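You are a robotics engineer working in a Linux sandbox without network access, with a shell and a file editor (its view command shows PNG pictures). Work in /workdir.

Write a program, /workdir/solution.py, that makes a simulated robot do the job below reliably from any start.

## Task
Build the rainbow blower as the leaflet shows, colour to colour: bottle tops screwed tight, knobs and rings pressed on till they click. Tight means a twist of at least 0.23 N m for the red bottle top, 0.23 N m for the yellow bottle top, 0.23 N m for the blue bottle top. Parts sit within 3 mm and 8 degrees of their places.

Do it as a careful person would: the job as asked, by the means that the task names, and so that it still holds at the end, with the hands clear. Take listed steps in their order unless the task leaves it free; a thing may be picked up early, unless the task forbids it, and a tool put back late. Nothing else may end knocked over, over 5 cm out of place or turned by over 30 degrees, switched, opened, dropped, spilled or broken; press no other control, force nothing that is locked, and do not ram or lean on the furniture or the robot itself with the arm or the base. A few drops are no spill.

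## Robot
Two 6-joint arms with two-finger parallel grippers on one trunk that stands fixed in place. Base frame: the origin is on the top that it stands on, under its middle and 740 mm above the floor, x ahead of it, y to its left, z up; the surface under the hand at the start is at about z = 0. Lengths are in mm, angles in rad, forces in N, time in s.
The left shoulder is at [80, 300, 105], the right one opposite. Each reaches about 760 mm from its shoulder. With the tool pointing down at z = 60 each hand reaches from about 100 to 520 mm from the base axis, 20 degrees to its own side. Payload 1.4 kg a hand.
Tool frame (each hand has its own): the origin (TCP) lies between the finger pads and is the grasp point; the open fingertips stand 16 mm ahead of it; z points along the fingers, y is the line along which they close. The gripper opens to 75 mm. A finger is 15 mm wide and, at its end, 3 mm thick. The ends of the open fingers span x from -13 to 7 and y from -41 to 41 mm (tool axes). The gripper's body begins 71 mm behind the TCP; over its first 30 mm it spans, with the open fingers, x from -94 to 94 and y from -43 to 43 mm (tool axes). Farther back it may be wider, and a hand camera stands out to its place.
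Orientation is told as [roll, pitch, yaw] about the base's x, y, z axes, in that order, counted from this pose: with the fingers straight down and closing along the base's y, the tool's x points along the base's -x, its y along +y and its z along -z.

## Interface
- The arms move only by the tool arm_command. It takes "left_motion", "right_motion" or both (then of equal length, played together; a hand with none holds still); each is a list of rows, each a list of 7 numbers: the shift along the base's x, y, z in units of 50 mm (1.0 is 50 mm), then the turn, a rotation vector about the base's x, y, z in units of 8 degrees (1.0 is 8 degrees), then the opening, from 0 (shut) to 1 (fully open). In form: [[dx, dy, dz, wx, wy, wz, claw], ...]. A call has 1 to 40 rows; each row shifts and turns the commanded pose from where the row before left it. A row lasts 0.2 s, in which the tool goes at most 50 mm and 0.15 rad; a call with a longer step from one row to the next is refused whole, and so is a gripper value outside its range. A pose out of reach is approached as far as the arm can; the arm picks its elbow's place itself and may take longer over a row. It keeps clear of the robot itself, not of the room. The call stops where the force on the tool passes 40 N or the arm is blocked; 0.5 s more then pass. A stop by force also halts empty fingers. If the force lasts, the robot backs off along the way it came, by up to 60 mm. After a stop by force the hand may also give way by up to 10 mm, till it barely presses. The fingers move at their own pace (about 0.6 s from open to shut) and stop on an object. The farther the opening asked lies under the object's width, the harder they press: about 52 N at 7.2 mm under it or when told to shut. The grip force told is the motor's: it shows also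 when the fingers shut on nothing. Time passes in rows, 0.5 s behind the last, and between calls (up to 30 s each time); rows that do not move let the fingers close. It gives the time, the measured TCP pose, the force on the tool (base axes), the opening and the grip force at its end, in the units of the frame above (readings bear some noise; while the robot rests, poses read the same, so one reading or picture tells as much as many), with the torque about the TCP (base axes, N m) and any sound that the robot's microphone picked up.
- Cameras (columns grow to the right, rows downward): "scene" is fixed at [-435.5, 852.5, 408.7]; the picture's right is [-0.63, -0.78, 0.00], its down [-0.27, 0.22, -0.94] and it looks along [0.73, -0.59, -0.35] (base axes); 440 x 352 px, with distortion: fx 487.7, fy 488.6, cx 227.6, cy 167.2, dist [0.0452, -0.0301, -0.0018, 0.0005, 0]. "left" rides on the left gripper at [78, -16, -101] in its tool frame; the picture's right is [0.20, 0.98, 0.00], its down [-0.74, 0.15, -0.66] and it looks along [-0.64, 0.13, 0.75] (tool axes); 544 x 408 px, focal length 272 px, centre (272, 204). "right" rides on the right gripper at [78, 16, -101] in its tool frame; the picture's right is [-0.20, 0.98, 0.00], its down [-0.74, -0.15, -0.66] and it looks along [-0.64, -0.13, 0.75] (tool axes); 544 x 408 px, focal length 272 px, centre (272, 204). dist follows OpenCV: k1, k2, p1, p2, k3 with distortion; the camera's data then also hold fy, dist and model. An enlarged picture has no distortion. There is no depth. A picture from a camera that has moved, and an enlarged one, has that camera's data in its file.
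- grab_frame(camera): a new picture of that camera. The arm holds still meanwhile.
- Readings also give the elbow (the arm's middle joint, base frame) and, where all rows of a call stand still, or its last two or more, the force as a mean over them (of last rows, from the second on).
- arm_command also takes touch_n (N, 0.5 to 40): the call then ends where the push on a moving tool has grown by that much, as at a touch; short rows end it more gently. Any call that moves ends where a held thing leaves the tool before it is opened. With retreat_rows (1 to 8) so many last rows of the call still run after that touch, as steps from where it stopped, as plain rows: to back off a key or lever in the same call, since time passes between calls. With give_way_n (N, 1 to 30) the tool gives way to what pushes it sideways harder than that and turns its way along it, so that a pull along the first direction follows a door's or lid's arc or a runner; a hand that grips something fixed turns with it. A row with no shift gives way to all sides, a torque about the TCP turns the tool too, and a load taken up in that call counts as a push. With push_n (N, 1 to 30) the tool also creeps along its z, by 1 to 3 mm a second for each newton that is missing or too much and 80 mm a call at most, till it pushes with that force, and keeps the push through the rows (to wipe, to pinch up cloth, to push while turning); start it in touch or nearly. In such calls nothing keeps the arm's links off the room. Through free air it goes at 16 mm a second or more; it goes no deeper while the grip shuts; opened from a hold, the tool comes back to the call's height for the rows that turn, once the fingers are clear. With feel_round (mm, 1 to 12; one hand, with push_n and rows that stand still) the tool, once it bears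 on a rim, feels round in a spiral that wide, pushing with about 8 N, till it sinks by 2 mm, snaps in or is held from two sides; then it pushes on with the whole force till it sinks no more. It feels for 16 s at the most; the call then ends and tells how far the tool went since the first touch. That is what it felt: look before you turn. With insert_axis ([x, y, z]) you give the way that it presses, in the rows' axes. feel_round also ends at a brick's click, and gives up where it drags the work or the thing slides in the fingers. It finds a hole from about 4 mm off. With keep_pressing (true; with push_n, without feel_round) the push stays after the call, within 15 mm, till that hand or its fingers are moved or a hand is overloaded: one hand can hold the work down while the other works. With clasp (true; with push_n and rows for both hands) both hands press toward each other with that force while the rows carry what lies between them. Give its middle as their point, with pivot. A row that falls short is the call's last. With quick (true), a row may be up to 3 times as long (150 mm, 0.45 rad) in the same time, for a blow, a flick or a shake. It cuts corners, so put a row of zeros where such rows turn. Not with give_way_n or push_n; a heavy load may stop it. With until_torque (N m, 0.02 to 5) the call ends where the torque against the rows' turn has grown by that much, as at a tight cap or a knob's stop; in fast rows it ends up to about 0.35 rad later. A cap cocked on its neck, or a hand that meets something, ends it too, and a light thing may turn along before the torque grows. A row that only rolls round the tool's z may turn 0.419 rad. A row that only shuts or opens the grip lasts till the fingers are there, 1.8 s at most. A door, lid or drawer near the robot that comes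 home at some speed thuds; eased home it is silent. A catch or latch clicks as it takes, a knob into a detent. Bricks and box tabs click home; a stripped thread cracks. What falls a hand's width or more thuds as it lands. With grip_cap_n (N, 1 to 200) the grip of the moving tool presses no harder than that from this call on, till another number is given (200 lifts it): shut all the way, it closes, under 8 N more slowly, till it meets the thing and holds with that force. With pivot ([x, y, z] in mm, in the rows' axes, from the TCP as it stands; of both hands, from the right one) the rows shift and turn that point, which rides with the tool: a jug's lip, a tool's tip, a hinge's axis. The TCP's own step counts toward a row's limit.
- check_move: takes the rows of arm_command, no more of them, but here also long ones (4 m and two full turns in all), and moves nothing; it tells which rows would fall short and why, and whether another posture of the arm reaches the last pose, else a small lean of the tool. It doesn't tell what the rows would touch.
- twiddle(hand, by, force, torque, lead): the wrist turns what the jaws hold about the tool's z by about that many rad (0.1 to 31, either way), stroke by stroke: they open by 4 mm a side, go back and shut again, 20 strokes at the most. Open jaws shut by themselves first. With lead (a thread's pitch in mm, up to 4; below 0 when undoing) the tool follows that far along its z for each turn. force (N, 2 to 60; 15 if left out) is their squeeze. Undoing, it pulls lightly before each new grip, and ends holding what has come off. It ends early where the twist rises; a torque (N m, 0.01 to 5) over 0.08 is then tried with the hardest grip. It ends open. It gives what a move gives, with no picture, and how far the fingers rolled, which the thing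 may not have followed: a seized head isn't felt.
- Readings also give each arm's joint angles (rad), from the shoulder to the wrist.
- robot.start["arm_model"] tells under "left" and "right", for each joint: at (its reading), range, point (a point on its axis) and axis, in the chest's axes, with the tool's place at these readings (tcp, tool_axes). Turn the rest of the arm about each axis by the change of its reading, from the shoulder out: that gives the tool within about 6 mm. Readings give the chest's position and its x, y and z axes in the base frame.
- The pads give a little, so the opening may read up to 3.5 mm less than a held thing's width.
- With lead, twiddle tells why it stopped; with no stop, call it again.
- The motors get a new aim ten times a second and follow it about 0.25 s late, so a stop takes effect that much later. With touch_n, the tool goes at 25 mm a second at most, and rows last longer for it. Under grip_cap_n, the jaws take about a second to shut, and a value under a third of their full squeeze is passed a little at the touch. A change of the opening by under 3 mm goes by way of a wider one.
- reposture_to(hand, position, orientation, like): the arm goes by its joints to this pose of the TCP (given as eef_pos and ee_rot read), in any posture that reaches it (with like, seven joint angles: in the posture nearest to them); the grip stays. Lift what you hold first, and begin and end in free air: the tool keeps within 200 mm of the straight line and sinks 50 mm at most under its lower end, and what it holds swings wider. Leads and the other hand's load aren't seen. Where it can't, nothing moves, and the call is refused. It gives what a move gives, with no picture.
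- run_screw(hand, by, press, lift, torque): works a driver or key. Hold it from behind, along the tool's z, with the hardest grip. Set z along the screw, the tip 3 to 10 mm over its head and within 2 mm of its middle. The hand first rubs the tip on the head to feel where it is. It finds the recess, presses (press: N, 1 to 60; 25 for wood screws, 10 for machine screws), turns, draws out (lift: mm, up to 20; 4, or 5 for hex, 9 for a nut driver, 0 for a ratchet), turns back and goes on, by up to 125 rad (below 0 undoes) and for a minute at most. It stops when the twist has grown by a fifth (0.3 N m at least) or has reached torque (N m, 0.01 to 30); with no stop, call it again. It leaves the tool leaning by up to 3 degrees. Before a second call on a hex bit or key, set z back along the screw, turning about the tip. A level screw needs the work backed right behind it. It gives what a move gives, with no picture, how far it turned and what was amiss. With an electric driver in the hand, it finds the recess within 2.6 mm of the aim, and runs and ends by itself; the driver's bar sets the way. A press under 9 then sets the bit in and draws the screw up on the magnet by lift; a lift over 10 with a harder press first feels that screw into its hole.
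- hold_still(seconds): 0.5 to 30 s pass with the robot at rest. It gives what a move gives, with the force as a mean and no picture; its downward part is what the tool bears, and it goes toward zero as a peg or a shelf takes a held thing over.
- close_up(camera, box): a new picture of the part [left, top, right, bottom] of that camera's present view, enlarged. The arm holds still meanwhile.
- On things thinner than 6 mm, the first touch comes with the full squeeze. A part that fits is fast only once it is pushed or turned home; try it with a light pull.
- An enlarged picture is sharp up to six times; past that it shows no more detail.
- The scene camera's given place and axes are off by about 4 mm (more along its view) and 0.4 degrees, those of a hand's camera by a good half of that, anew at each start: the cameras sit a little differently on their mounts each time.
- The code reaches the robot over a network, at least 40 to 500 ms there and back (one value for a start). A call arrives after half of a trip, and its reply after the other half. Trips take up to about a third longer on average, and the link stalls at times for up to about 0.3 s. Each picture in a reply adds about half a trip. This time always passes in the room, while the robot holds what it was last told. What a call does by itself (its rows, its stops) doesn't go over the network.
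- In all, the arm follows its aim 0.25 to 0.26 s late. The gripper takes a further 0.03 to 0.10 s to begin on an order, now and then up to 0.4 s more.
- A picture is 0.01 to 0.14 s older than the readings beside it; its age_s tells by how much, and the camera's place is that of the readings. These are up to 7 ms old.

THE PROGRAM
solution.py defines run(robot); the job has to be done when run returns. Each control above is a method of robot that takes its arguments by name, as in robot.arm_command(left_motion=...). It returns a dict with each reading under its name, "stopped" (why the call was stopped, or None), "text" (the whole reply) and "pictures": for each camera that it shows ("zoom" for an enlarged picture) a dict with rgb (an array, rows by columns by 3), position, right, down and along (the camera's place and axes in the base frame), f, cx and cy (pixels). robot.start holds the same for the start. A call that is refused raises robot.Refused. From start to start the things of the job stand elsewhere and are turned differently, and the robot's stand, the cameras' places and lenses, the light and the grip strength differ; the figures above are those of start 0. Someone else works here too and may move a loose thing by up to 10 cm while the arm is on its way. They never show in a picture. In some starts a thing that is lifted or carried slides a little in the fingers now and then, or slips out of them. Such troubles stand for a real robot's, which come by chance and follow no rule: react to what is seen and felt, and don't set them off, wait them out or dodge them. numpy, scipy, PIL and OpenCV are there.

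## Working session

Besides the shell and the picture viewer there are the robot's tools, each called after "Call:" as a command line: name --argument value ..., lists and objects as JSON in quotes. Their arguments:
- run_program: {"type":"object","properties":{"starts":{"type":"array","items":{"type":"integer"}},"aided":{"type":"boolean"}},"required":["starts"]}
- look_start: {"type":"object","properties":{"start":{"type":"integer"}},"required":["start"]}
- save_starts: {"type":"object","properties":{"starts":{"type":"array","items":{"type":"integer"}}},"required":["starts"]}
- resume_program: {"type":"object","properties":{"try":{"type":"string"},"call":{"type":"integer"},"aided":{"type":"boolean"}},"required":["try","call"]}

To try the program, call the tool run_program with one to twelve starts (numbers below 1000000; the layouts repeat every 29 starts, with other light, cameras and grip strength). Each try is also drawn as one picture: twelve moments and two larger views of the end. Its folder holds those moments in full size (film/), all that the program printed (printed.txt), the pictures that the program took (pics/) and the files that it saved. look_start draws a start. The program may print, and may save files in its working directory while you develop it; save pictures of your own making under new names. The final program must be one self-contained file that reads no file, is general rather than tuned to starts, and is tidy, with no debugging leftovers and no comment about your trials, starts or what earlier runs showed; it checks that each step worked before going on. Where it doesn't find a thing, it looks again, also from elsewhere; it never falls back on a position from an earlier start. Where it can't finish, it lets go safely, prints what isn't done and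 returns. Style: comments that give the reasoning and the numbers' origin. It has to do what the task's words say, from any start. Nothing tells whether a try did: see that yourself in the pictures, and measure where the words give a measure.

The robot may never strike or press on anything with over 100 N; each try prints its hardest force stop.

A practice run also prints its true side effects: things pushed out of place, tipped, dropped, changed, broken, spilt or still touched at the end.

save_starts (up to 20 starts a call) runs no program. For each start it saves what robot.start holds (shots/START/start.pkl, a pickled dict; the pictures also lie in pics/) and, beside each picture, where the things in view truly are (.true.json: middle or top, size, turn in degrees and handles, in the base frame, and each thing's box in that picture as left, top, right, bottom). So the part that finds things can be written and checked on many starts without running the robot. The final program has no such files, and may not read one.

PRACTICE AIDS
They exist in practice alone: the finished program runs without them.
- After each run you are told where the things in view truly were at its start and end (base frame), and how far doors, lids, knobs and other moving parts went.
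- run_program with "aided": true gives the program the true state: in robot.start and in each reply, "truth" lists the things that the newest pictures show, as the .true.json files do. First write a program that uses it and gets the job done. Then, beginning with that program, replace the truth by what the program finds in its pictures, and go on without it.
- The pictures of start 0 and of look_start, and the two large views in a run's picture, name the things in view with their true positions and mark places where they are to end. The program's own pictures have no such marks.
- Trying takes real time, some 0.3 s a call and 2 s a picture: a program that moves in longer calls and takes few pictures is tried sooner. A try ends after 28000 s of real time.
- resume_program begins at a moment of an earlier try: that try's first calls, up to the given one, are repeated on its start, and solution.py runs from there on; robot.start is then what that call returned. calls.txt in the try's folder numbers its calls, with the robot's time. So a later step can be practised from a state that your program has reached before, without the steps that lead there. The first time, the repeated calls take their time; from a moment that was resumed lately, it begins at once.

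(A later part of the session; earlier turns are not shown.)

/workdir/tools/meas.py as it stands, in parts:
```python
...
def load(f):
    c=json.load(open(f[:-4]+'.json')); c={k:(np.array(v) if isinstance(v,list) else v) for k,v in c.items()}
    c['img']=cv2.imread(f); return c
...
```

View /workdir/view/a.png

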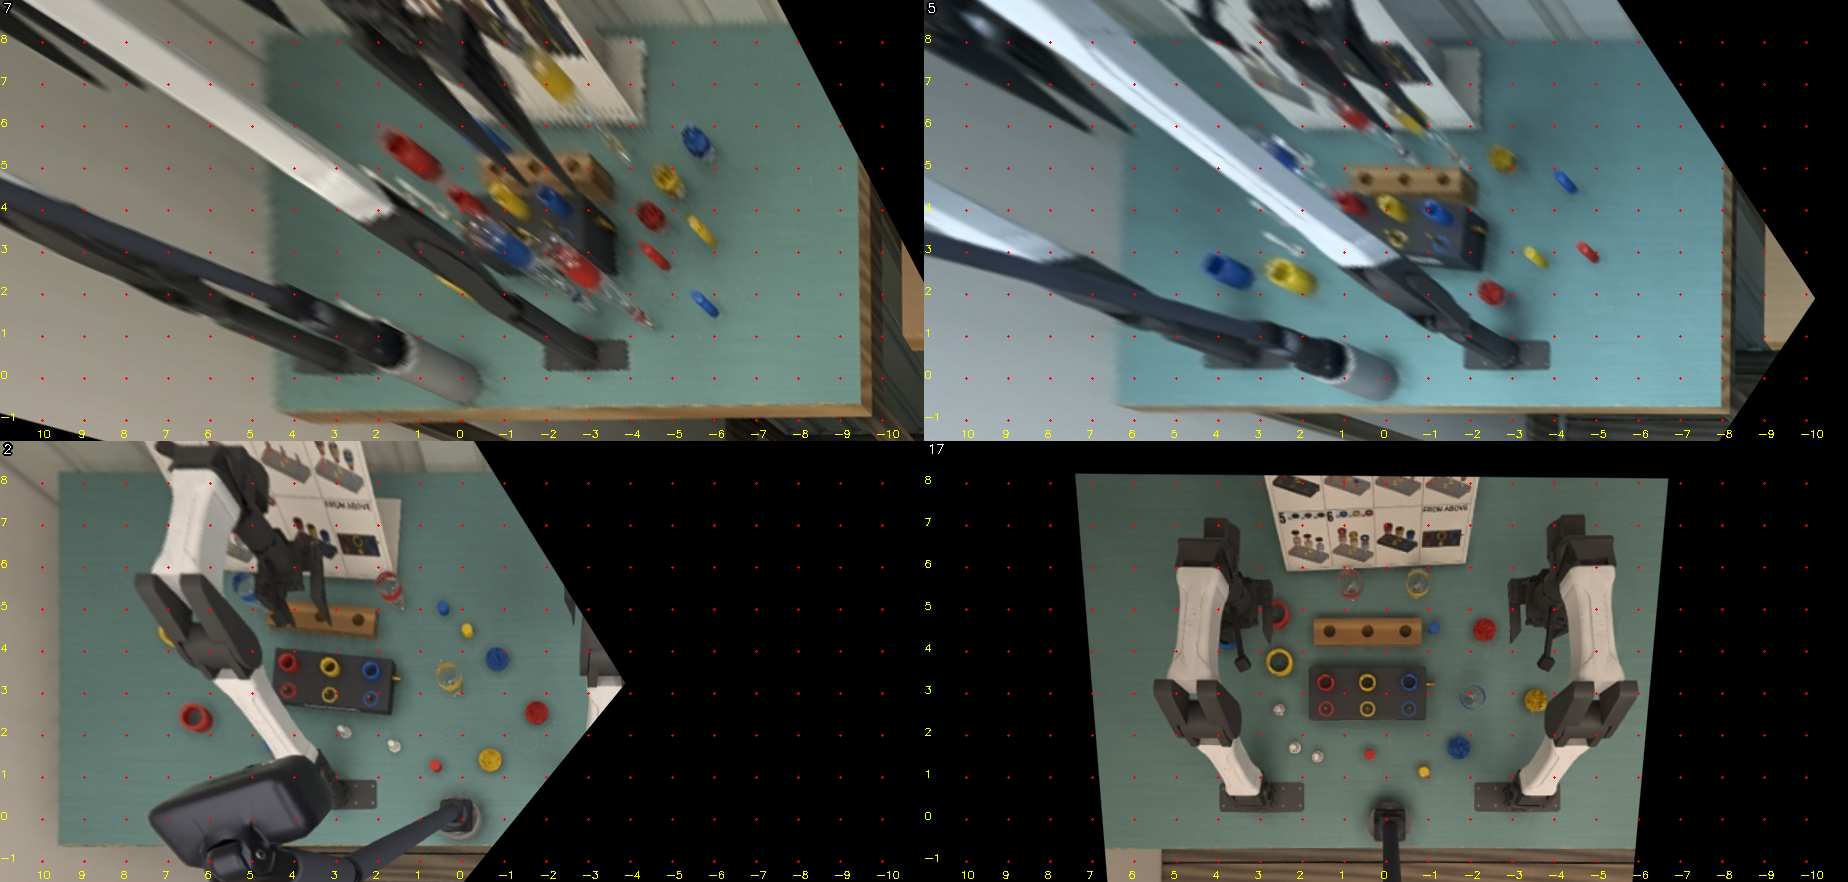

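```bash
cd /workdir; ls; ls exp tools runs; cat exp/base.py; cat exp/kin0.py; cat exp/mk.sh
```

```text
exp
pics
runs
shots
solution.py
src
start0
tools
view
exp:
base.py
kin0.py
mk.sh
vis0.py

runs:
002_start1
003_start6
004_start0
005_start0
007_start6
008_start1
008_start2
008_start3
009_start0
010_start0

tools:
layout.py
meas.py
mont.py
import json, time
import numpy as np
from scipy.spatial.transform import Rotation as Rot
DOWN=np.diag([-1.,1,-1])
def rv(v): return Rot.from_rotvec(v).as_matrix()
def lg(R): return Rot.from_matrix(R).as_rotvec()
BASE={'left':np.array([60.,300,0]),'right':np.array([60.,-300,0])}
def orient(side,p,q6=0,tilt=0):
    d=np.array(p)-BASE[side];az=np.arctan2(d[1],d[0])
    return rv([0,0,az])@rv([0,-np.radians(tilt),0])@rv([0,0,np.radians(q6)])@DOWN
class Bot:
    def __init__(s,robot):
        s.r=robot;s.last=robot.start;s.n=0;s.f=open('log.jsonl','w');s.np=0
        s.cmd={h:s.pose(h) for h in BASE};s.claw={h:1. for h in BASE}
    def pose(s,h):
        return np.array(s.last[h+'_eef_pos']),Rot.from_euler('xyz',s.last[h+'_ee_rot']).as_matrix()@DOWN
    def call(s,name,tag='',**k):
        t=time.time();r=getattr(s.r,name)(**k);s.n+=1
        if 'left_eef_pos' in r: s.last=r
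        if r.get('pictures'): s.np+=1
        d={a:b for a,b in r.items() if a not in('pictures','text')}
        d.update(call=name,n=s.n,tag=tag,pic=s.np,real=time.time()-t,args={a:b for a,b in k.items() if 'motion' not in a},cmd={h:[s.cmd[h][0].tolist(),s.cmd[h][1].tolist()] for h in BASE},text=r['text'])
        s.f.write(json.dumps(d,default=lambda o:o.tolist())+'\n');s.f.flush()
        return r
    def go(s,h,p,R=None,claw=None,speed=40,rest=1,tag='',**k):
        p0,R0=s.cmd[h];p=np.array(p,float);R=R0 if R is None else R
        if claw is not None: s.claw[h]=claw
        w=lg(R@R0.T);n=int(max(1,np.ceil(np.linalg.norm(p-p0)/speed),np.ceil(np.linalg.norm(w)/0.12)))
        rows=[[*((p-p0)/n/50),*(np.degrees(w)/n/8),s.claw[h]]]*n+[[0]*6+[s.claw[h]]]*rest
        s.cmd[h]=(p,R)
        r=s.call('arm_command',tag=tag,**{h+'_motion':[[float(x) for x in q] for q in rows]},**k)
        return r
    def show(s,h,tag=''):
        p,R=s.pose(h);r=s.last
        extra={k:v for k,v in r.items() if not k.startswith(('left_','right_','chest','left j','right j')) and k not in('text','pictures','truth','time_s') and v is not None}
        print(s.n,tag,'p',p,'err',np.round(p-s.cmd[h][0],1),np.round(np.degrees(lg(R@s.cmd[h][1].T)),1),'F',r[h+'_force'],'T',r[h+'_torque'],'open',r[h+'_opening'],r[h+'_gripper_force'],extra or '')
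    def pic(s,h,tag=''): return s.call('grab_frame',tag=tag,camera=h)
import numpy as np
from vis0 import rv,lg
class Chain:
    def __init__(s,m):
        k=[0,1,3,4,5,6];s.at=np.array(m['at'])[k];s.pt=np.array(m['point'])[k]+[0,0,105];s.ax=np.array(m['axis'])[k];s.ax/=np.linalg.norm(s.ax,axis=1)[:,None]
        s.p=np.array(m['tcp'])+[0,0,105];u,_,v=np.linalg.svd(np.array(m['tool_axes']).T);s.R=u@v
    def fk(s,q):
        R=np.eye(3);t=np.zeros(3);A=[];P=[]
        for i in range(6):
            A.append(R@s.ax[i]);P.append(R@s.pt[i]+t)
            Q=rv(s.ax[i]*(q[i]-s.at[i]));t=t+R@(s.pt[i]-Q@s.pt[i]);R=R@Q
        return R@s.p+t,R@s.R,np.array(A),np.array(P)
    def grav(s,q):
        p,R,A,P=s.fk(q)
        com=[(P[1]+P[2])/2,(P[2]+P[3])/2,(P[3]+P[4])/2,P[5],p+R@[-44,0,-85]];m=[1.2,1.0,.45,.4,.7]
        tau=np.zeros(6)
        for j in range(1,6):
            for k in range(j-1,5): tau[j]+=A[j]@np.cross(com[k]-P[j],[0,0,-9.81*m[k]])/1000
        return tau
    def jac(s,q):
        p,R,A,P=s.fk(q);return p,R,np.vstack([np.cross(A,p-P).T,A.T])
    def ik(s,p,R,q):
        q=np.array(q,float)
        for _ in range(30):
            a,B,J=s.jac(q);e=np.r_[p-a,lg(R@B.T)];d=np.linalg.solve(J,e);q+=d*min(1,.3/abs(d).max())
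            if abs(d).max()<1e-6:break
        return q
#!/bin/bash
# builds solution.py from the experiment libraries and stdin
cd /workdir; (cat exp/base.py; cat exp/vis0.py; grep -v '^from vis0' exp/kin0.py; cat -; echo; echo "_run=run
def run(robot):
    try: _run(robot)
    finally: pass") > solution.py
```

```bash
cd /workdir; cat exp/vis0.py; cat tools/meas.py; cat tools/layout.py; cat tools/mont.py
```

```text
import numpy as np, cv2
from scipy.spatial.transform import Rotation as Rot
def rv(v): return Rot.from_rotvec(v).as_matrix()
def lg(R): return Rot.from_matrix(R).as_rotvec()
def unit(v):
    v=np.asarray(v,float);return v/np.linalg.norm(v,axis=-1,keepdims=True)
class View:
    def __init__(s,pic,cast=(1,1,1)):
        s.rgb=pic['rgb'].astype(np.float32)/np.float32(cast)
        s.eye=np.array(pic['position'],float)
        u,_,vt=np.linalg.svd(np.array([pic['right'],pic['down'],pic['along']],float));s.axes=u@vt
        s.f=pic['f'];s.c=np.array([pic['cx']-.5,pic['cy']-.5]);s.size=np.array(s.rgb.shape[1::-1])
        s.hidden=None
    def project(s,P):
        d=(P-s.eye)@s.axes.T
        return d[...,:2]/np.maximum(d[...,2:],1)*s.f+s.c
    def rays(s,uv):
        uv=np.asarray(uv,float)
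        return np.concatenate([(uv-s.c)/s.f,np.ones(uv.shape[:-1]+(1,))],-1)@s.axes
    def sample(s,uv):
        uv=uv.astype(np.float32)
        return cv2.remap(s.rgb,uv[...,0],uv[...,1],cv2.INTER_LINEAR,borderMode=cv2.BORDER_REPLICATE)
def strength(rgb,colour):
    l=np.log(rgb+6);a=l[...,0]-l[...,1];b=l[...,2]-l[...,1]
    if colour=='red': return a+np.minimum(b,0)-.35
    if colour=='yellow': return -b-1.6*np.maximum(a,0)-.3
    if colour=='blue': return b-.2
def hits(tubes,eye,d):
    """depth at which rays meet each tube (x,y,rin,rout,z0,z1), inf where they miss"""
    x,y,ri,ro,z0,z1=np.array([t[:6] for t in tubes],float).T[:,:,None]
    dz=np.where(abs(d[:,2])<1e-9,1e-9,d[:,2])
    ta,tb=(z0-eye[2])/dz,(z1-eye[2])/dz;ta,tb=np.minimum(ta,tb),np.maximum(ta,tb)
    ex,ey=eye[0]-x,eye[1]-y;A=d[:,0]**2+d[:,1]**2+1e-12
    tm=-(ex*d[:,0]+ey*d[:,1])/A;m2=ex**2+ey**2-tm**2*A
    ho=np.sqrt(np.maximum(ro**2-m2,0)/A);hi=np.sqrt(np.maximum(ri**2-m2,0)/A)
    t=np.maximum(ta,tm-ho);t=np.where(abs(t-tm)<hi,tm+hi,t)
    return np.where((ho>0)&(t<=np.minimum(tb,tm+ho))&(t>0),t,np.inf)
def outline(view,tubes,R,t,gap=3.):
    """points on the outline of each colour"""
    eye=(view.eye-t)@R;P=[];T=[];K=[]
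    for k,(x,y,ri,ro,z0,z1,col) in enumerate(tubes):
        if col is None: continue
        px=view.f/np.linalg.norm(eye-[x,y,z0])
        for r in (ri,ro):
            if r<=0: continue
            n=int(np.clip(2*np.pi*r*px/gap,24,120));a=np.arange(n)*2*np.pi/n
            for z in ((z0,z1) if z1-z0>.3 else (z1,)):
                P.append(np.c_[x+r*np.cos(a),y+r*np.sin(a),np.full(n,z)]);T.append(np.c_[-np.sin(a),np.cos(a),0*a]);K+=[k]*n
        h=np.hypot(eye[0]-x,eye[1]-y)
        if h>ro and z1-z0>3:
            n=int(np.clip((z1-z0)*px*.6/gap,2,20));z=z0+(np.arange(n)+.5)/n*(z1-z0)
            for sg in(-1,1):
                a=np.arctan2(eye[1]-y,eye[0]-x)+sg*np.arccos(ro/h)
                P.append(np.c_[np.full(n,x+ro*np.cos(a)),np.full(n,y+ro*np.sin(a)),z]);T.append(np.tile([0,0,1.],(n,1)));K+=[k]*n
    P,T,K=np.vstack(P),np.vstack(T),np.array(K);W=P@R.T+t
    uv=view.project(W);tg=unit(view.project(W+.05*T@R.T)-uv+1e-9);nm=tg[:,::-1]*[1,-1]
    depth=(W-view.eye)@view.axes[2]
    names=np.array([str(q[6]) for q in tubes]+['']);col=names[K]
    def seen(off):
        H=hits(tubes,eye,view.rays(uv+off*nm)@R);D=H.min(0)
        return names[np.where(np.isfinite(D),H.argmin(0),-1)],D
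    (c1,d1),(c2,d2)=seen(.6),seen(-.6)
    flip=c1==col;nm[flip]*=-1
    ok=(flip!=(c2==col))&(np.where(flip,d2,d1)>depth-1)&(depth>20)&((uv>3)&(uv<view.size-4)).all(1)
    (c1,d1),(c2,d2)=seen(2.5),seen(-2.)
    ok&=(c1!=col)&(c2==col)&(d1>depth-3)
    return P[ok],nm[ok],col[ok],K[ok]
def edges(view,uv,nm,col,reach):
    s=np.arange(-reach-3,reach+3.01,.5);prof=view.sample(uv[:,None]+s[:,None]*nm[:,None])
    S=np.zeros(prof.shape[:2],np.float32)
    for c in set(col): S[col==c]=strength(prof[col==c],c)
    cross=(S[:,:-1]>0)&(S[:,1:]<=0)&(abs(s[:-1])<=reach)
    i=np.where(cross,abs(s[:-1]),1e9).argmin(1);ok=cross.any(1);off=s[i]+.25
    w=np.arange(-2.5,2.51,.25)
    for _ in range(2):
        p=view.sample(uv[:,None]+(off[:,None]+w)[...,None]*nm[:,None])
        p=p-p.mean(-1,keepdims=True)*.85
        cin,cout=p[:,:3].mean(1),p[:,-3:].mean(1);d=cin-cout
        fr=((p-cout[:,None])*d[:,None]).sum(-1)/((d*d).sum(-1)[:,None]+1e-6)
        off=off+np.clip((np.clip(fr,0,1)[:,2:-2].mean(1)-.5)*4.25,-1.2,1.2)
    return off,ok
def fit(views,tubes,R,t,sig=(30,30,30,.1,.1,.1),reach=(25,15,8,4,3,2)):
    R0,t0=R.copy(),np.array(t,float);t=t0.copy();Wp=np.diag(1/np.array(sig,float)**2)
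    for rc in reach:
        data=[];tot=0
        for v in views:
            P,nm,col,K=outline(v,tubes,R,t)
            if not len(P): continue
            uv=v.project(P@R.T+t);off,ok=edges(v,uv,nm,col,rc);tot+=len(P)
            data.append((v,P[ok],nm[ok],(uv+off[:,None]*nm)[ok],K[ok]))
        for it in range(4):
            H=Wp.copy();g=Wp@np.r_[t0-t,lg(R0@R.T)];res=[]
            for v,P,nm,e,K in data:
                A=P@R.T;d=(A+t-v.eye)@v.axes.T;r=((e-v.project(A+t))*nm).sum(1)
                Jt=(np.c_[nm,-(nm*d[:,:2]).sum(1)/d[:,2]]*(v.f/d[:,2:]))@v.axes
                J=np.c_[Jt,np.cross(A,Jt)];sc=max(rc/(2+it*1.5),.4);w=1/(1+(r/sc)**2)**2/(sc*2)**2
                H+=J.T@(J*w[:,None]);g+=J.T@(w*r);res.append(r)
            x=np.linalg.solve(H,g);t=t+x[:3];R=rv(x[3:])@R
    res=np.concatenate(res) if res else np.zeros(0)
    return R,t,dict(good=int((abs(res)<.8).sum()),tot=tot,rms=float(np.median(abs(res))*1.48) if len(res) else 9,cov=np.linalg.inv(H),data=data)
COL=('red','yellow','blue')
def boxmodel(top=32.,pitch=95.,row=59.,ri=14.2,ro=18.28,pi=13.42,po=17.03,h=45.5):
    T=[]
    for i,c in enumerate(COL):
        x=(i-1)*pitch
        T+=[(x,0,ri,ro,top,h,c),(x,-row,pi,po,top,top+.2,c),(x,-row,0,4,top,top+12,None)]
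    return T
def draw(view,tubes,R,t,k=2):
    im=cv2.resize(np.uint8(np.clip(view.rgb[...,::-1],0,255)),None,fx=k,fy=k,interpolation=cv2.INTER_CUBIC)
    P=outline(view,tubes,R,t)[0]
    for u in view.project(P@R.T+t): cv2.circle(im,tuple(np.int32((u+.5)*k)),1,(0,255,0),-1)
    return im
def loadpic(f):
    import json
    c=json.load(open(f[:-4]+'.json'));c['rgb']=cv2.imread(f)[...,::-1];return c
import json,cv2,numpy as np
def load(f):
    c=json.load(open(f[:-4]+'.json')); c={k:(np.array(v) if isinstance(v,list) else v) for k,v in c.items()}
    c['img']=cv2.imread(f); return c
def proj(c,P):
    d=np.asarray(P,float)-c['position']
    return np.stack([d@c['right'],d@c['down']],-1)/(d@c['along'])[...,None]*c['f']+[c['cx'],c['cy']]
def back(c,uv,z):
    d=c['along']+c['right']*(uv[0]-c['cx'])/c['f']+c['down']*(uv[1]-c['cy'])/c['f']
    return c['position']+d*(z-c['position'][2])/d[2]
def sideview(c,xy,half=35,z0=-15,z1=40,s=12):
    # picture on the vertical plane through xy facing the camera
    v=np.array([xy[0],xy[1],0])-c['position'];v[2]=0;hd=np.linalg.norm(v);v/=hd
    r=np.array([v[1],-v[0],0])
    u,z=np.meshgrid(np.arange(-half,half,1/s),np.arange(z1,z0,-1/s))
    P=np.array([xy[0],xy[1],0])+u[...,None]*r+z[...,None]*[0,0,1]
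    m=proj(c,P).astype(np.float32)-0.5
    im=cv2.remap(c['img'],m[...,0],m[...,1],cv2.INTER_CUBIC)
    im=np.clip(im*1.4,0,255).astype(np.uint8)
    for k in range(-half,half+1,5):
        x=int((k+half)*s);cv2.line(im,(x,0),(x,8),(255,255,255));cv2.putText(im,str(k),(x-8,20),0,.35,(255,255,255))
    for k in range(z0,z1+1,5):
        y=int((z1-k)*s);cv2.line(im,(0,y),(8,y),(255,255,255));cv2.putText(im,str(k),(10,y+4),0,.35,(255,255,255))
    for k in range(-half,half+1,5):
        for j in range(z0,z1+1,5):
            cv2.circle(im,(int((k+half)*s),int((z1-j)*s)),1,(255,0,255),-1)
    print('slope',c['position'][2]/hd)
    return im
def topview(c,xy,yaw,z,xr,yr,s=6):
    a=np.radians(yaw);ex=np.array([np.cos(a),np.sin(a),0]);ey=np.array([-np.sin(a),np.cos(a),0])
    u,v=np.meshgrid(np.arange(xr[0],xr[1],1/s),np.arange(yr[1],yr[0],-1/s))
    P=np.array([xy[0],xy[1],z])+u[...,None]*ex+v[...,None]*ey
    m=proj(c,P).astype(np.float32)-0.5
    im=cv2.remap(c['img'],m[...,0],m[...,1],cv2.INTER_CUBIC)
    for k in range(xr[0],xr[1]+1,10):
        x=int((k-xr[0])*s);cv2.putText(im,str(k),(x-8,20),0,.35,(255,255,255))
        for j in range(yr[0],yr[1]+1,10):
            y=int((yr[1]-j)*s);cv2.putText(im,str(j),(4,y+4),0,.35,(255,255,255));cv2.circle(im,(x,y),1,(255,0,255),-1)
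    return im
import json,cv2,numpy as np,sys
sys.path.insert(0,'tools')
from mont import mont
def things(s):
    T={}
    for c in ['scene','left','right']:
        for t in json.load(open(f'shots/{s}/pics/000_{c}.true.json'))['things']: T[(t['name'],tuple(t['centre']))]=t
    return list(T.values())
def draw(TT,k=0.3):
    im=np.full((int(900*k),int(1560*k),3),90,np.uint8)
    P=lambda p:(int((780-p[1])*k),int((820-p[0])*k))
    for y in(300,-300):
        cv2.circle(im,P((60,y)),int(45*k),(0,0,0),-1);cv2.circle(im,P((60,y)),int(420*k),(120,120,120),1)
    for t in TT:
        n=t['name'];col={'red':(0,0,255),'yel':(0,220,255),'blu':(255,120,0),'che':(255,255,255),'air':(30,30,30),'bot':(60,120,170),'lea':(200,200,200)}[n[:3]]
        if n in('air box','leaflet','bottle top holder'):
            a=np.radians(t['yaw']);R=np.array([[np.cos(a),-np.sin(a)],[np.sin(a),np.cos(a)]])
            q=[P(np.array(t['centre'][:2])+R@np.array([i*t['size'][0]/2,j*t['size'][1]/2])) for i,j in((1,1),(1,-1),(-1,-1),(-1,1))]
            cv2.polylines(im,[np.array(q)],True,col,1)
        else:
            cv2.circle(im,P(t['centre']),int(t['size'][0]/2*k),col,1 if 'bottle' in n else 3 if 'ring' in n else -1)
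            if 'bottle' in n: cv2.circle(im,P(t['centre']),3,col,-1)
            if t['tilt'] or t['foot_top_z'][0]: cv2.putText(im,f"{t['tilt']},{t['foot_top_z'][0]}",P(t['centre']),0,.45,(0,255,0))
    return im
if __name__=='__main__':
    S=[int(a) for a in sys.argv[1:]]
    mont([draw(things(s)) for s in S],'view/a.png',4,labels=[str(s) for s in S])
    for s in S:
        for t in things(s):
            if t['tilt'] or t['foot_top_z'][0]!=0 or t['name']=='air box': print(s,t['name'],t['centre'],t['yaw'],t['tilt'],t['foot_top_z'])
import sys,cv2,numpy as np
def mont(files,out,cols=3,scale=1.0,labels=None):
    ims=[cv2.imread(f) if isinstance(f,str) else f for f in files]
    ims=[cv2.resize(i,None,fx=scale,fy=scale,interpolation=cv2.INTER_CUBIC if scale>1 else cv2.INTER_AREA) for i in ims]
    h=max(i.shape[0] for i in ims);w=max(i.shape[1] for i in ims)
    rows=(len(ims)+cols-1)//cols
    M=np.zeros((h*rows,w*cols,3),np.uint8)
    for k,i in enumerate(ims):
        y,x=k//cols*h,k%cols*w
        M[y:y+i.shape[0],x:x+i.shape[1]]=i
        l=labels[k] if labels else (files[k][-28:] if isinstance(files[k],str) else str(k))
        cv2.putText(M,l,(x+3,y+12),0,0.42,(0,0,0),3);cv2.putText(M,l,(x+3,y+12),0,0.42,(255,255,255),1)
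    cv2.imwrite(out,M)
if __name__=='__main__':
    mont(sys.argv[4:],sys.argv[1],int(sys.argv[2]),float(sys.argv[3]))
```

View /workdir/start0/pics/000_scene.png

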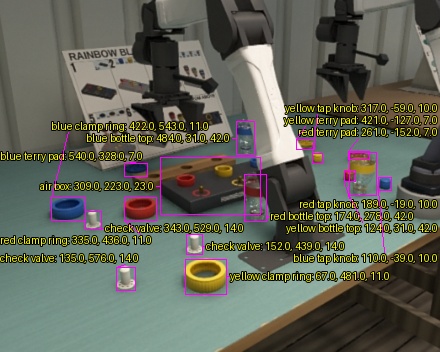

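```bash
cd /workdir; python3 tools/layout.py 0 1 2 3 4 5 6 7 8 9 10 11; ls view src pics | head -60; ls shots/0 shots/0/pics; python3 -c "
import json;print(json.dumps(json.load(open('shots/0/pics/000_left.true.json')),indent=0)[:1500])"
```

```text
0 air box [309.0, 223.0, 23.0] -94.0 0 [0.0, 46.0]
1 air box [276.0, -40.0, 23.0] -95.0 0 [0.0, 46.0]
2 air box [317.0, 282.0, 23.0] -95.0 0 [0.0, 46.0]
3 air box [310.0, -147.0, 23.0] -98.0 0 [0.0, 46.0]
4 air box [308.0, -74.0, 23.0] -95.0 0 [0.0, 46.0]
4 red bottle top [436.0, -32.0, 48.0] -94.0 0 [6.0, 90.0]
5 air box [324.0, -128.0, 23.0] -96.0 0 [0.0, 46.0]
6 air box [326.0, 100.0, 23.0] -88.0 0 [0.0, 46.0]
7 air box [300.0, -260.0, 23.0] -90.0 0 [0.0, 46.0]
8 air box [300.0, 40.0, 23.0] -90.0 0 [0.0, 46.0]
8 yellow bottle top [382.0, 157.0, 42.0] -163.0 32 [-11.0, 95.0]
9 air box [324.0, -64.0, 23.0] -93.0 0 [0.0, 46.0]
10 air box [225.0, -76.0, 23.0] 141.0 0 [0.0, 46.0]
11 air box [328.0, 67.0, 23.0] -93.0 0 [0.0, 46.0]
pics:

src:

view:
a.png
b.png
shots/0:
pics
start.pkl

shots/0/pics:
000_left.json
000_left.png
000_left.true.json
000_right.json
000_right.png
000_right.true.json
000_scene.json
000_scene.png
000_scene.true.json
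{
"time_s": 0.0,
"things": [
{
"name": "air box",
"centre": [
309.0,
223.0,
23.0
],
"size": [
290.0,
120.0,
46.0
],
"yaw": -94.0,
"tilt": 0,
"foot_top_z": [
0.0,
46.0
],
"box": [
0,
0,
415,
109
]
},
{
"name": "check valve",
"centre": [
152.0,
439.0,
14.0
],
"size": [
27.0,
27.0,
28.0
],
"yaw": -10.0,
"tilt": 0,
"foot_top_z": [
0.0,
28.0
]
},
{
"name": "red terry pad",
"centre": [
261.0,
-152.0,
7.0
],
"size": [
52.0,
52.0,
13.0
],
"yaw": 54.0,
"tilt": 0,
"foot_top_z": [
0.0,
13.0
]
},
{
"name": "check valve",
"centre": [
135.0,
576.0,
14.0
],
"size": [
27.0,
27.0,
28.0
],
"yaw": 124.0,
"tilt": 0,
"foot_top_z": [
0.0,
28.0
]
},
{
"name": "yellow terry pad",
"centre": [
421.0,
-127.0,
7.0
],
"size": [
52.0,
52.0,
13.0
],
"yaw": -45.0,
"tilt": 0,
"foot_top_z": [
0.0,
13.0
]
},
{
"name": "check valve",
"centre": [
343.0,
529.0,
14.0
],
"size": [
27.0,
27.0,
28.0
],
"yaw": 175.0,
"tilt": 0,
"foot_top_z": [
0.0,
28.0
]
},
{
"name": "blue terry pad",
"centre": [
540.0,
328.0,
7.0
],
"size": [
52.0,
52.0,
13.0
],
"yaw": 107.0,
"tilt": 0,
"foot_top_z": [
0.0,
13.0
],
"box": [
247,
220,
295,
257
]
},
{
"name": "red tap knob",
"centre": [
189.0,
-19.0,
10.0
],
"size": [
24.0,
24.0,
20.0
],
"yaw": -176.0,
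"tilt": 0,
"foot_top_z": [
0.0,
20.0
]
},
{
"name": "red bottle top",
"centre": [
174.0,
278.0,
42.0
],
"size": [
53.0,
53.0,
84.0
],
"yaw": -159.0,
"tilt": 0,
"foot_top_z": [
0.0,
84.0
]
},
{
"name": "red clamp ring",
"centre": [
335.0,
436.0,
11.0
],
"size": [
60.0,
60.0,
21.0
],
"yaw
```

View /workdir/view/a.png

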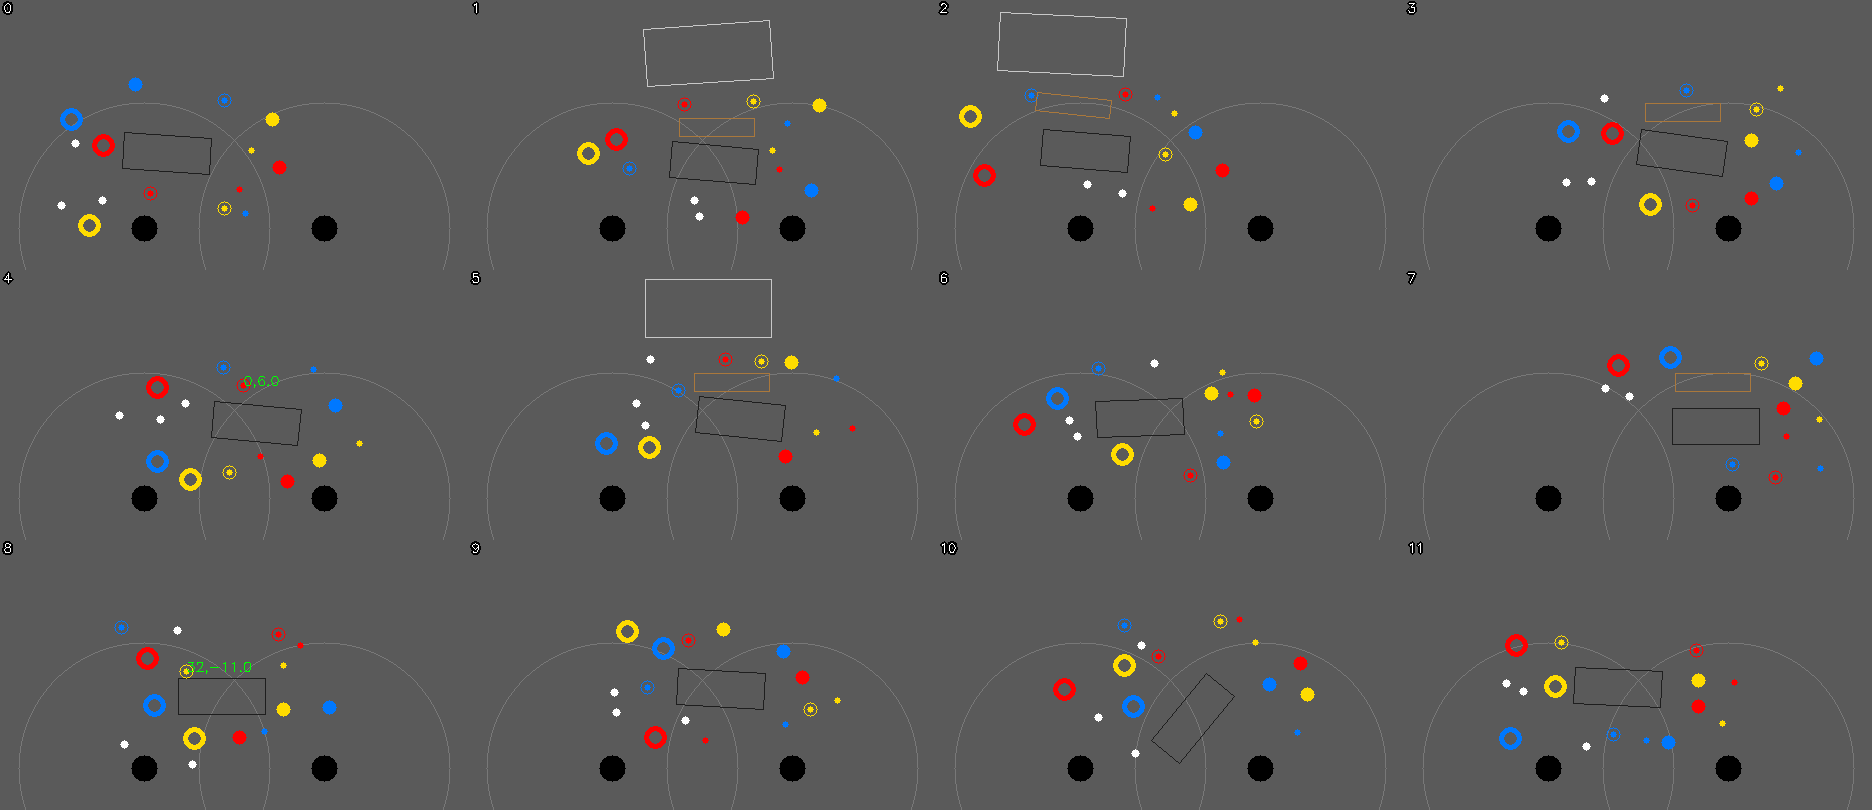

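```bash
cd /workdir; python3 - <<'E'
import pickle,numpy as np
s=pickle.load(open('shots/0/start.pkl','rb'))
print([k for k in s])
print(s['arm_model'])
print(s['text'][:1500])
E
ls runs/002_start1/pics runs/003_start6/pics runs/004_start0/pics runs/005_start0/pics runs/009_start0/pics| head -150 | tr '\n' ' '
```

```text
['stopped', 'text', 'time_s', 'left_eef_pos', 'left_ee_rot', 'left_force', 'left_torque', 'left_opening', 'left_gripper_force', 'left_joint angles', 'left_elbow', 'right_eef_pos', 'right_ee_rot', 'right_force', 'right_torque', 'right_opening', 'right_gripper_force', 'right_joint angles', 'right_elbow', 'chest position', 'chest axes', 'pictures', 'arm_model']
{'left': {'at': [0.00681, 0.44227, 0.0, 1.31895, 1.39242, 1.56416, 0.00908], 'range': [[-2.58309, 3.01942], [-1.53589, 2.05949], [0.0, 0.0], [0.03491, 3.05433], [-1.53589, 1.53589], [0.03491, 3.10669], [-2.05949, 2.05949]], 'point': [[60.0, 300.0, -40.9], [80.0, 299.8, 0.0], [80.0, 299.8, 0.0], [193.0, 299.1, 238.6], [444.9, 297.4, 251.2], [483.5, 297.1, 176.7], [443.6, 297.2, 141.9]], 'axis': [[0.0, 0.0, -1.0], [0.0068, 1.0, 0.0], [0.0, 0.0, 0.0], [0.0068, 1.0, 0.0], [0.0068, 1.0, 0.0], [0.9999, -0.0068, -0.0121], [0.0121, 0.0065, 0.9999]], 'slides': [False, False, False, False, False, False, False], 'tcp': [398.0, 296.2, 11.4], 'tool_axes': [[-0.9999, -0.0023, 0.0121], [-0.0023, 1.0, -0.0065], [-0.0121, -0.0065, -0.9999]]}, 'right': {'at': [0.00785, 0.45693, 0.0, 1.27933, 1.44059, 1.56434, 0.00873], 'range': [[-2.58309, 3.01942], [-1.53589, 2.05949], [0.0, 0.0], [0.03491, 3.05433], [-1.53589, 1.53589], [0.03491, 3.10669], [-2.05949, 2.05949]], 'point': [[60.0, -300.0, -40.9], [80.0, -299.8, 0.0], [80.0, -299.8, 0.0], [196.5, -298.9, 236.9], [448.0, -296.9, 255.8], [484.9, -296.7, 180.4], [444.2,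 -296.8, 146.5]], 'axis': [[0.0, 0.0, 1.0], [-0.0079, 1.0, 0.0], [0.0, 0.0, 0.0], [-0.0079, 1.0, 0.0], [-0.0079, 1.0, 0.0], [-0.9993, -0.0078, 0.0353], [-0.0354, 0.0062, -0.9994]], 'slides': [False, False, False, False, False, False, False], 'tcp': [395.5, -295.9, 17.2], 'tool_axes': [[-0.9994, 0.0009, 0.0354], [0.0011, 1.0, 0.0061], [-0.0354, 0.0062, -0.9994]]}}
time_s: 0.0
left_eef_pos: [398.1, 296.2, 116.2]
left_ee_rot: [-0.007, 0.012, 0.002]
left_force: [-0.4, 0.1, 0.0]
left_torque: [-0.01, 0.0, -0.03]
left_opening: 75.3
left_gripper_force: 0.0
left_joint angles: [0.007, 0.442, 0.0, 1.319, 1.393, 1.564, 0.009]
left_elbow: [193.9, 298.7, 346.1]
right_eef_pos: [395.5, -296.0, 122.2]
right_ee_rot: [0.007, 0.035, -0.002]
right_force: [-0.3, -0.6, -0.7]
right_torque: [0.04, 0.01, -0.04]
right_opening: 74.7
right_gripper_force: 0.0
right_joint angles: [0.007, 0.457, 0.0, 1.279, 1.44, 1.564, 0.009]
right_elbow: [196.1, -297.3, 340.3]
chest position: [-0.1, -0.0, 104.9]
chest axes: [[1.0, 0.0, 0.0], [0.0, 1.0, 0.0], [0.0, 0.0, 1.0]]
runs/002_start1/pics: 000_left.json 000_left.png 000_right.json 000_right.png 000_scene.json 000_scene.png  runs/003_start6/pics: 000_left.json 000_left.png 000_right.json 000_right.png 000_scene.json 000_scene.png 001_zoom.json 001_zoom.png 002_zoom.json 002_zoom.png 003_zoom.json 003_zoom.png 004_zoom.json 004_zoom.png 005_zoom.json 005_zoom.png 006_zoom.json 006_zoom.png 007_zoom.json 007_zoom.png 008_zoom.json 008_zoom.png 009_zoom.json 009_zoom.png 010_zoom.json 010_zoom.png  runs/004_start0/pics: 000_left.json 000_left.png 000_right.json 000_right.png 000_scene.json 000_scene.png 001_scene.json 001_scene.png 002_zoom.json 002_zoom.png 003_zoom.json 003_zoom.png  runs/005_start0/pics: 000_left.json 000_left.png 000_right.json 000_right.png 000_scene.json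 000_scene.png 001_zoom.json 001_zoom.png 002_zoom.json 002_zoom.png 003_zoom.json 003_zoom.png 004_zoom.json 004_zoom.png 005_zoom.json 005_zoom.png 006_zoom.json 006_zoom.png 007_zoom.json 007_zoom.png 008_zoom.json 008_zoom.png 009_zoom.json 009_zoom.png 010_zoom.json 010_zoom.png 011_zoom.json 011_zoom.png 012_zoom.json 012_zoom.png 013_zoom.json 013_zoom.png 014_zoom.json 014_zoom.png 015_zoom.json 015_zoom.png 016_zoom.json 016_zoom.png  runs/009_start0/pics: 000_left.json 000_left.png 000_right.json 000_right.png 000_scene.json 000_scene.png 
```

```bash
cd /workdir; ls runs/007_start6/pics | grep png | tr '\n' ' '; echo; ls runs/010_start0/pics | grep png | tr '\n' ' '; f=$(ls runs/007_start6/pics/*left.png | awk 'NR%12==2'); python3 tools/mont.py view/a.png 3 1 $f; python3 tools/mont.py view/b.png 4 0.9 runs/003_start6/pics/00[1-8]_zoom.png
```

```text
000_left.png 000_right.png 000_scene.png 002_left.png 004_left.png 007_left.png 009_left.png 012_left.png 014_left.png 017_left.png 019_left.png 022_left.png 024_left.png 026_left.png 029_left.png 031_left.png 033_left.png 036_left.png 038_left.png 041_left.png 043_left.png 046_left.png 048_left.png 051_left.png 053_left.png 056_left.png 058_left.png 061_left.png 063_left.png 066_left.png 068_left.png 071_left.png 073_left.png 075_left.png 077_left.png 079_left.png 082_left.png 084_left.png 086_left.png 088_left.png 090_left.png 093_left.png 095_left.png 097_left.png 099_left.png 101_left.png 103_left.png 106_left.png 108_left.png 110_left.png 112_left.png 114_left.png 117_left.png 119_left.png 121_left.png 123_left.png 125_left.png 127_left.png 130_left.png 132_left.png 134_left.png 136_left.png 138_left.png 140_left.png 143_left.png 145_left.png 147_left.png 149_left.png 151_left.png 153_left.png 155_left.png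 
000_left.png 000_right.png 000_scene.png 002_zoom.png 003_zoom.png 004_zoom.png 007_zoom.png 008_zoom.png 009_zoom.png 011_left.png 012_zoom.png 014_left.png 015_zoom.png 018_left.png 019_zoom.png 021_left.png 022_zoom.png 
```

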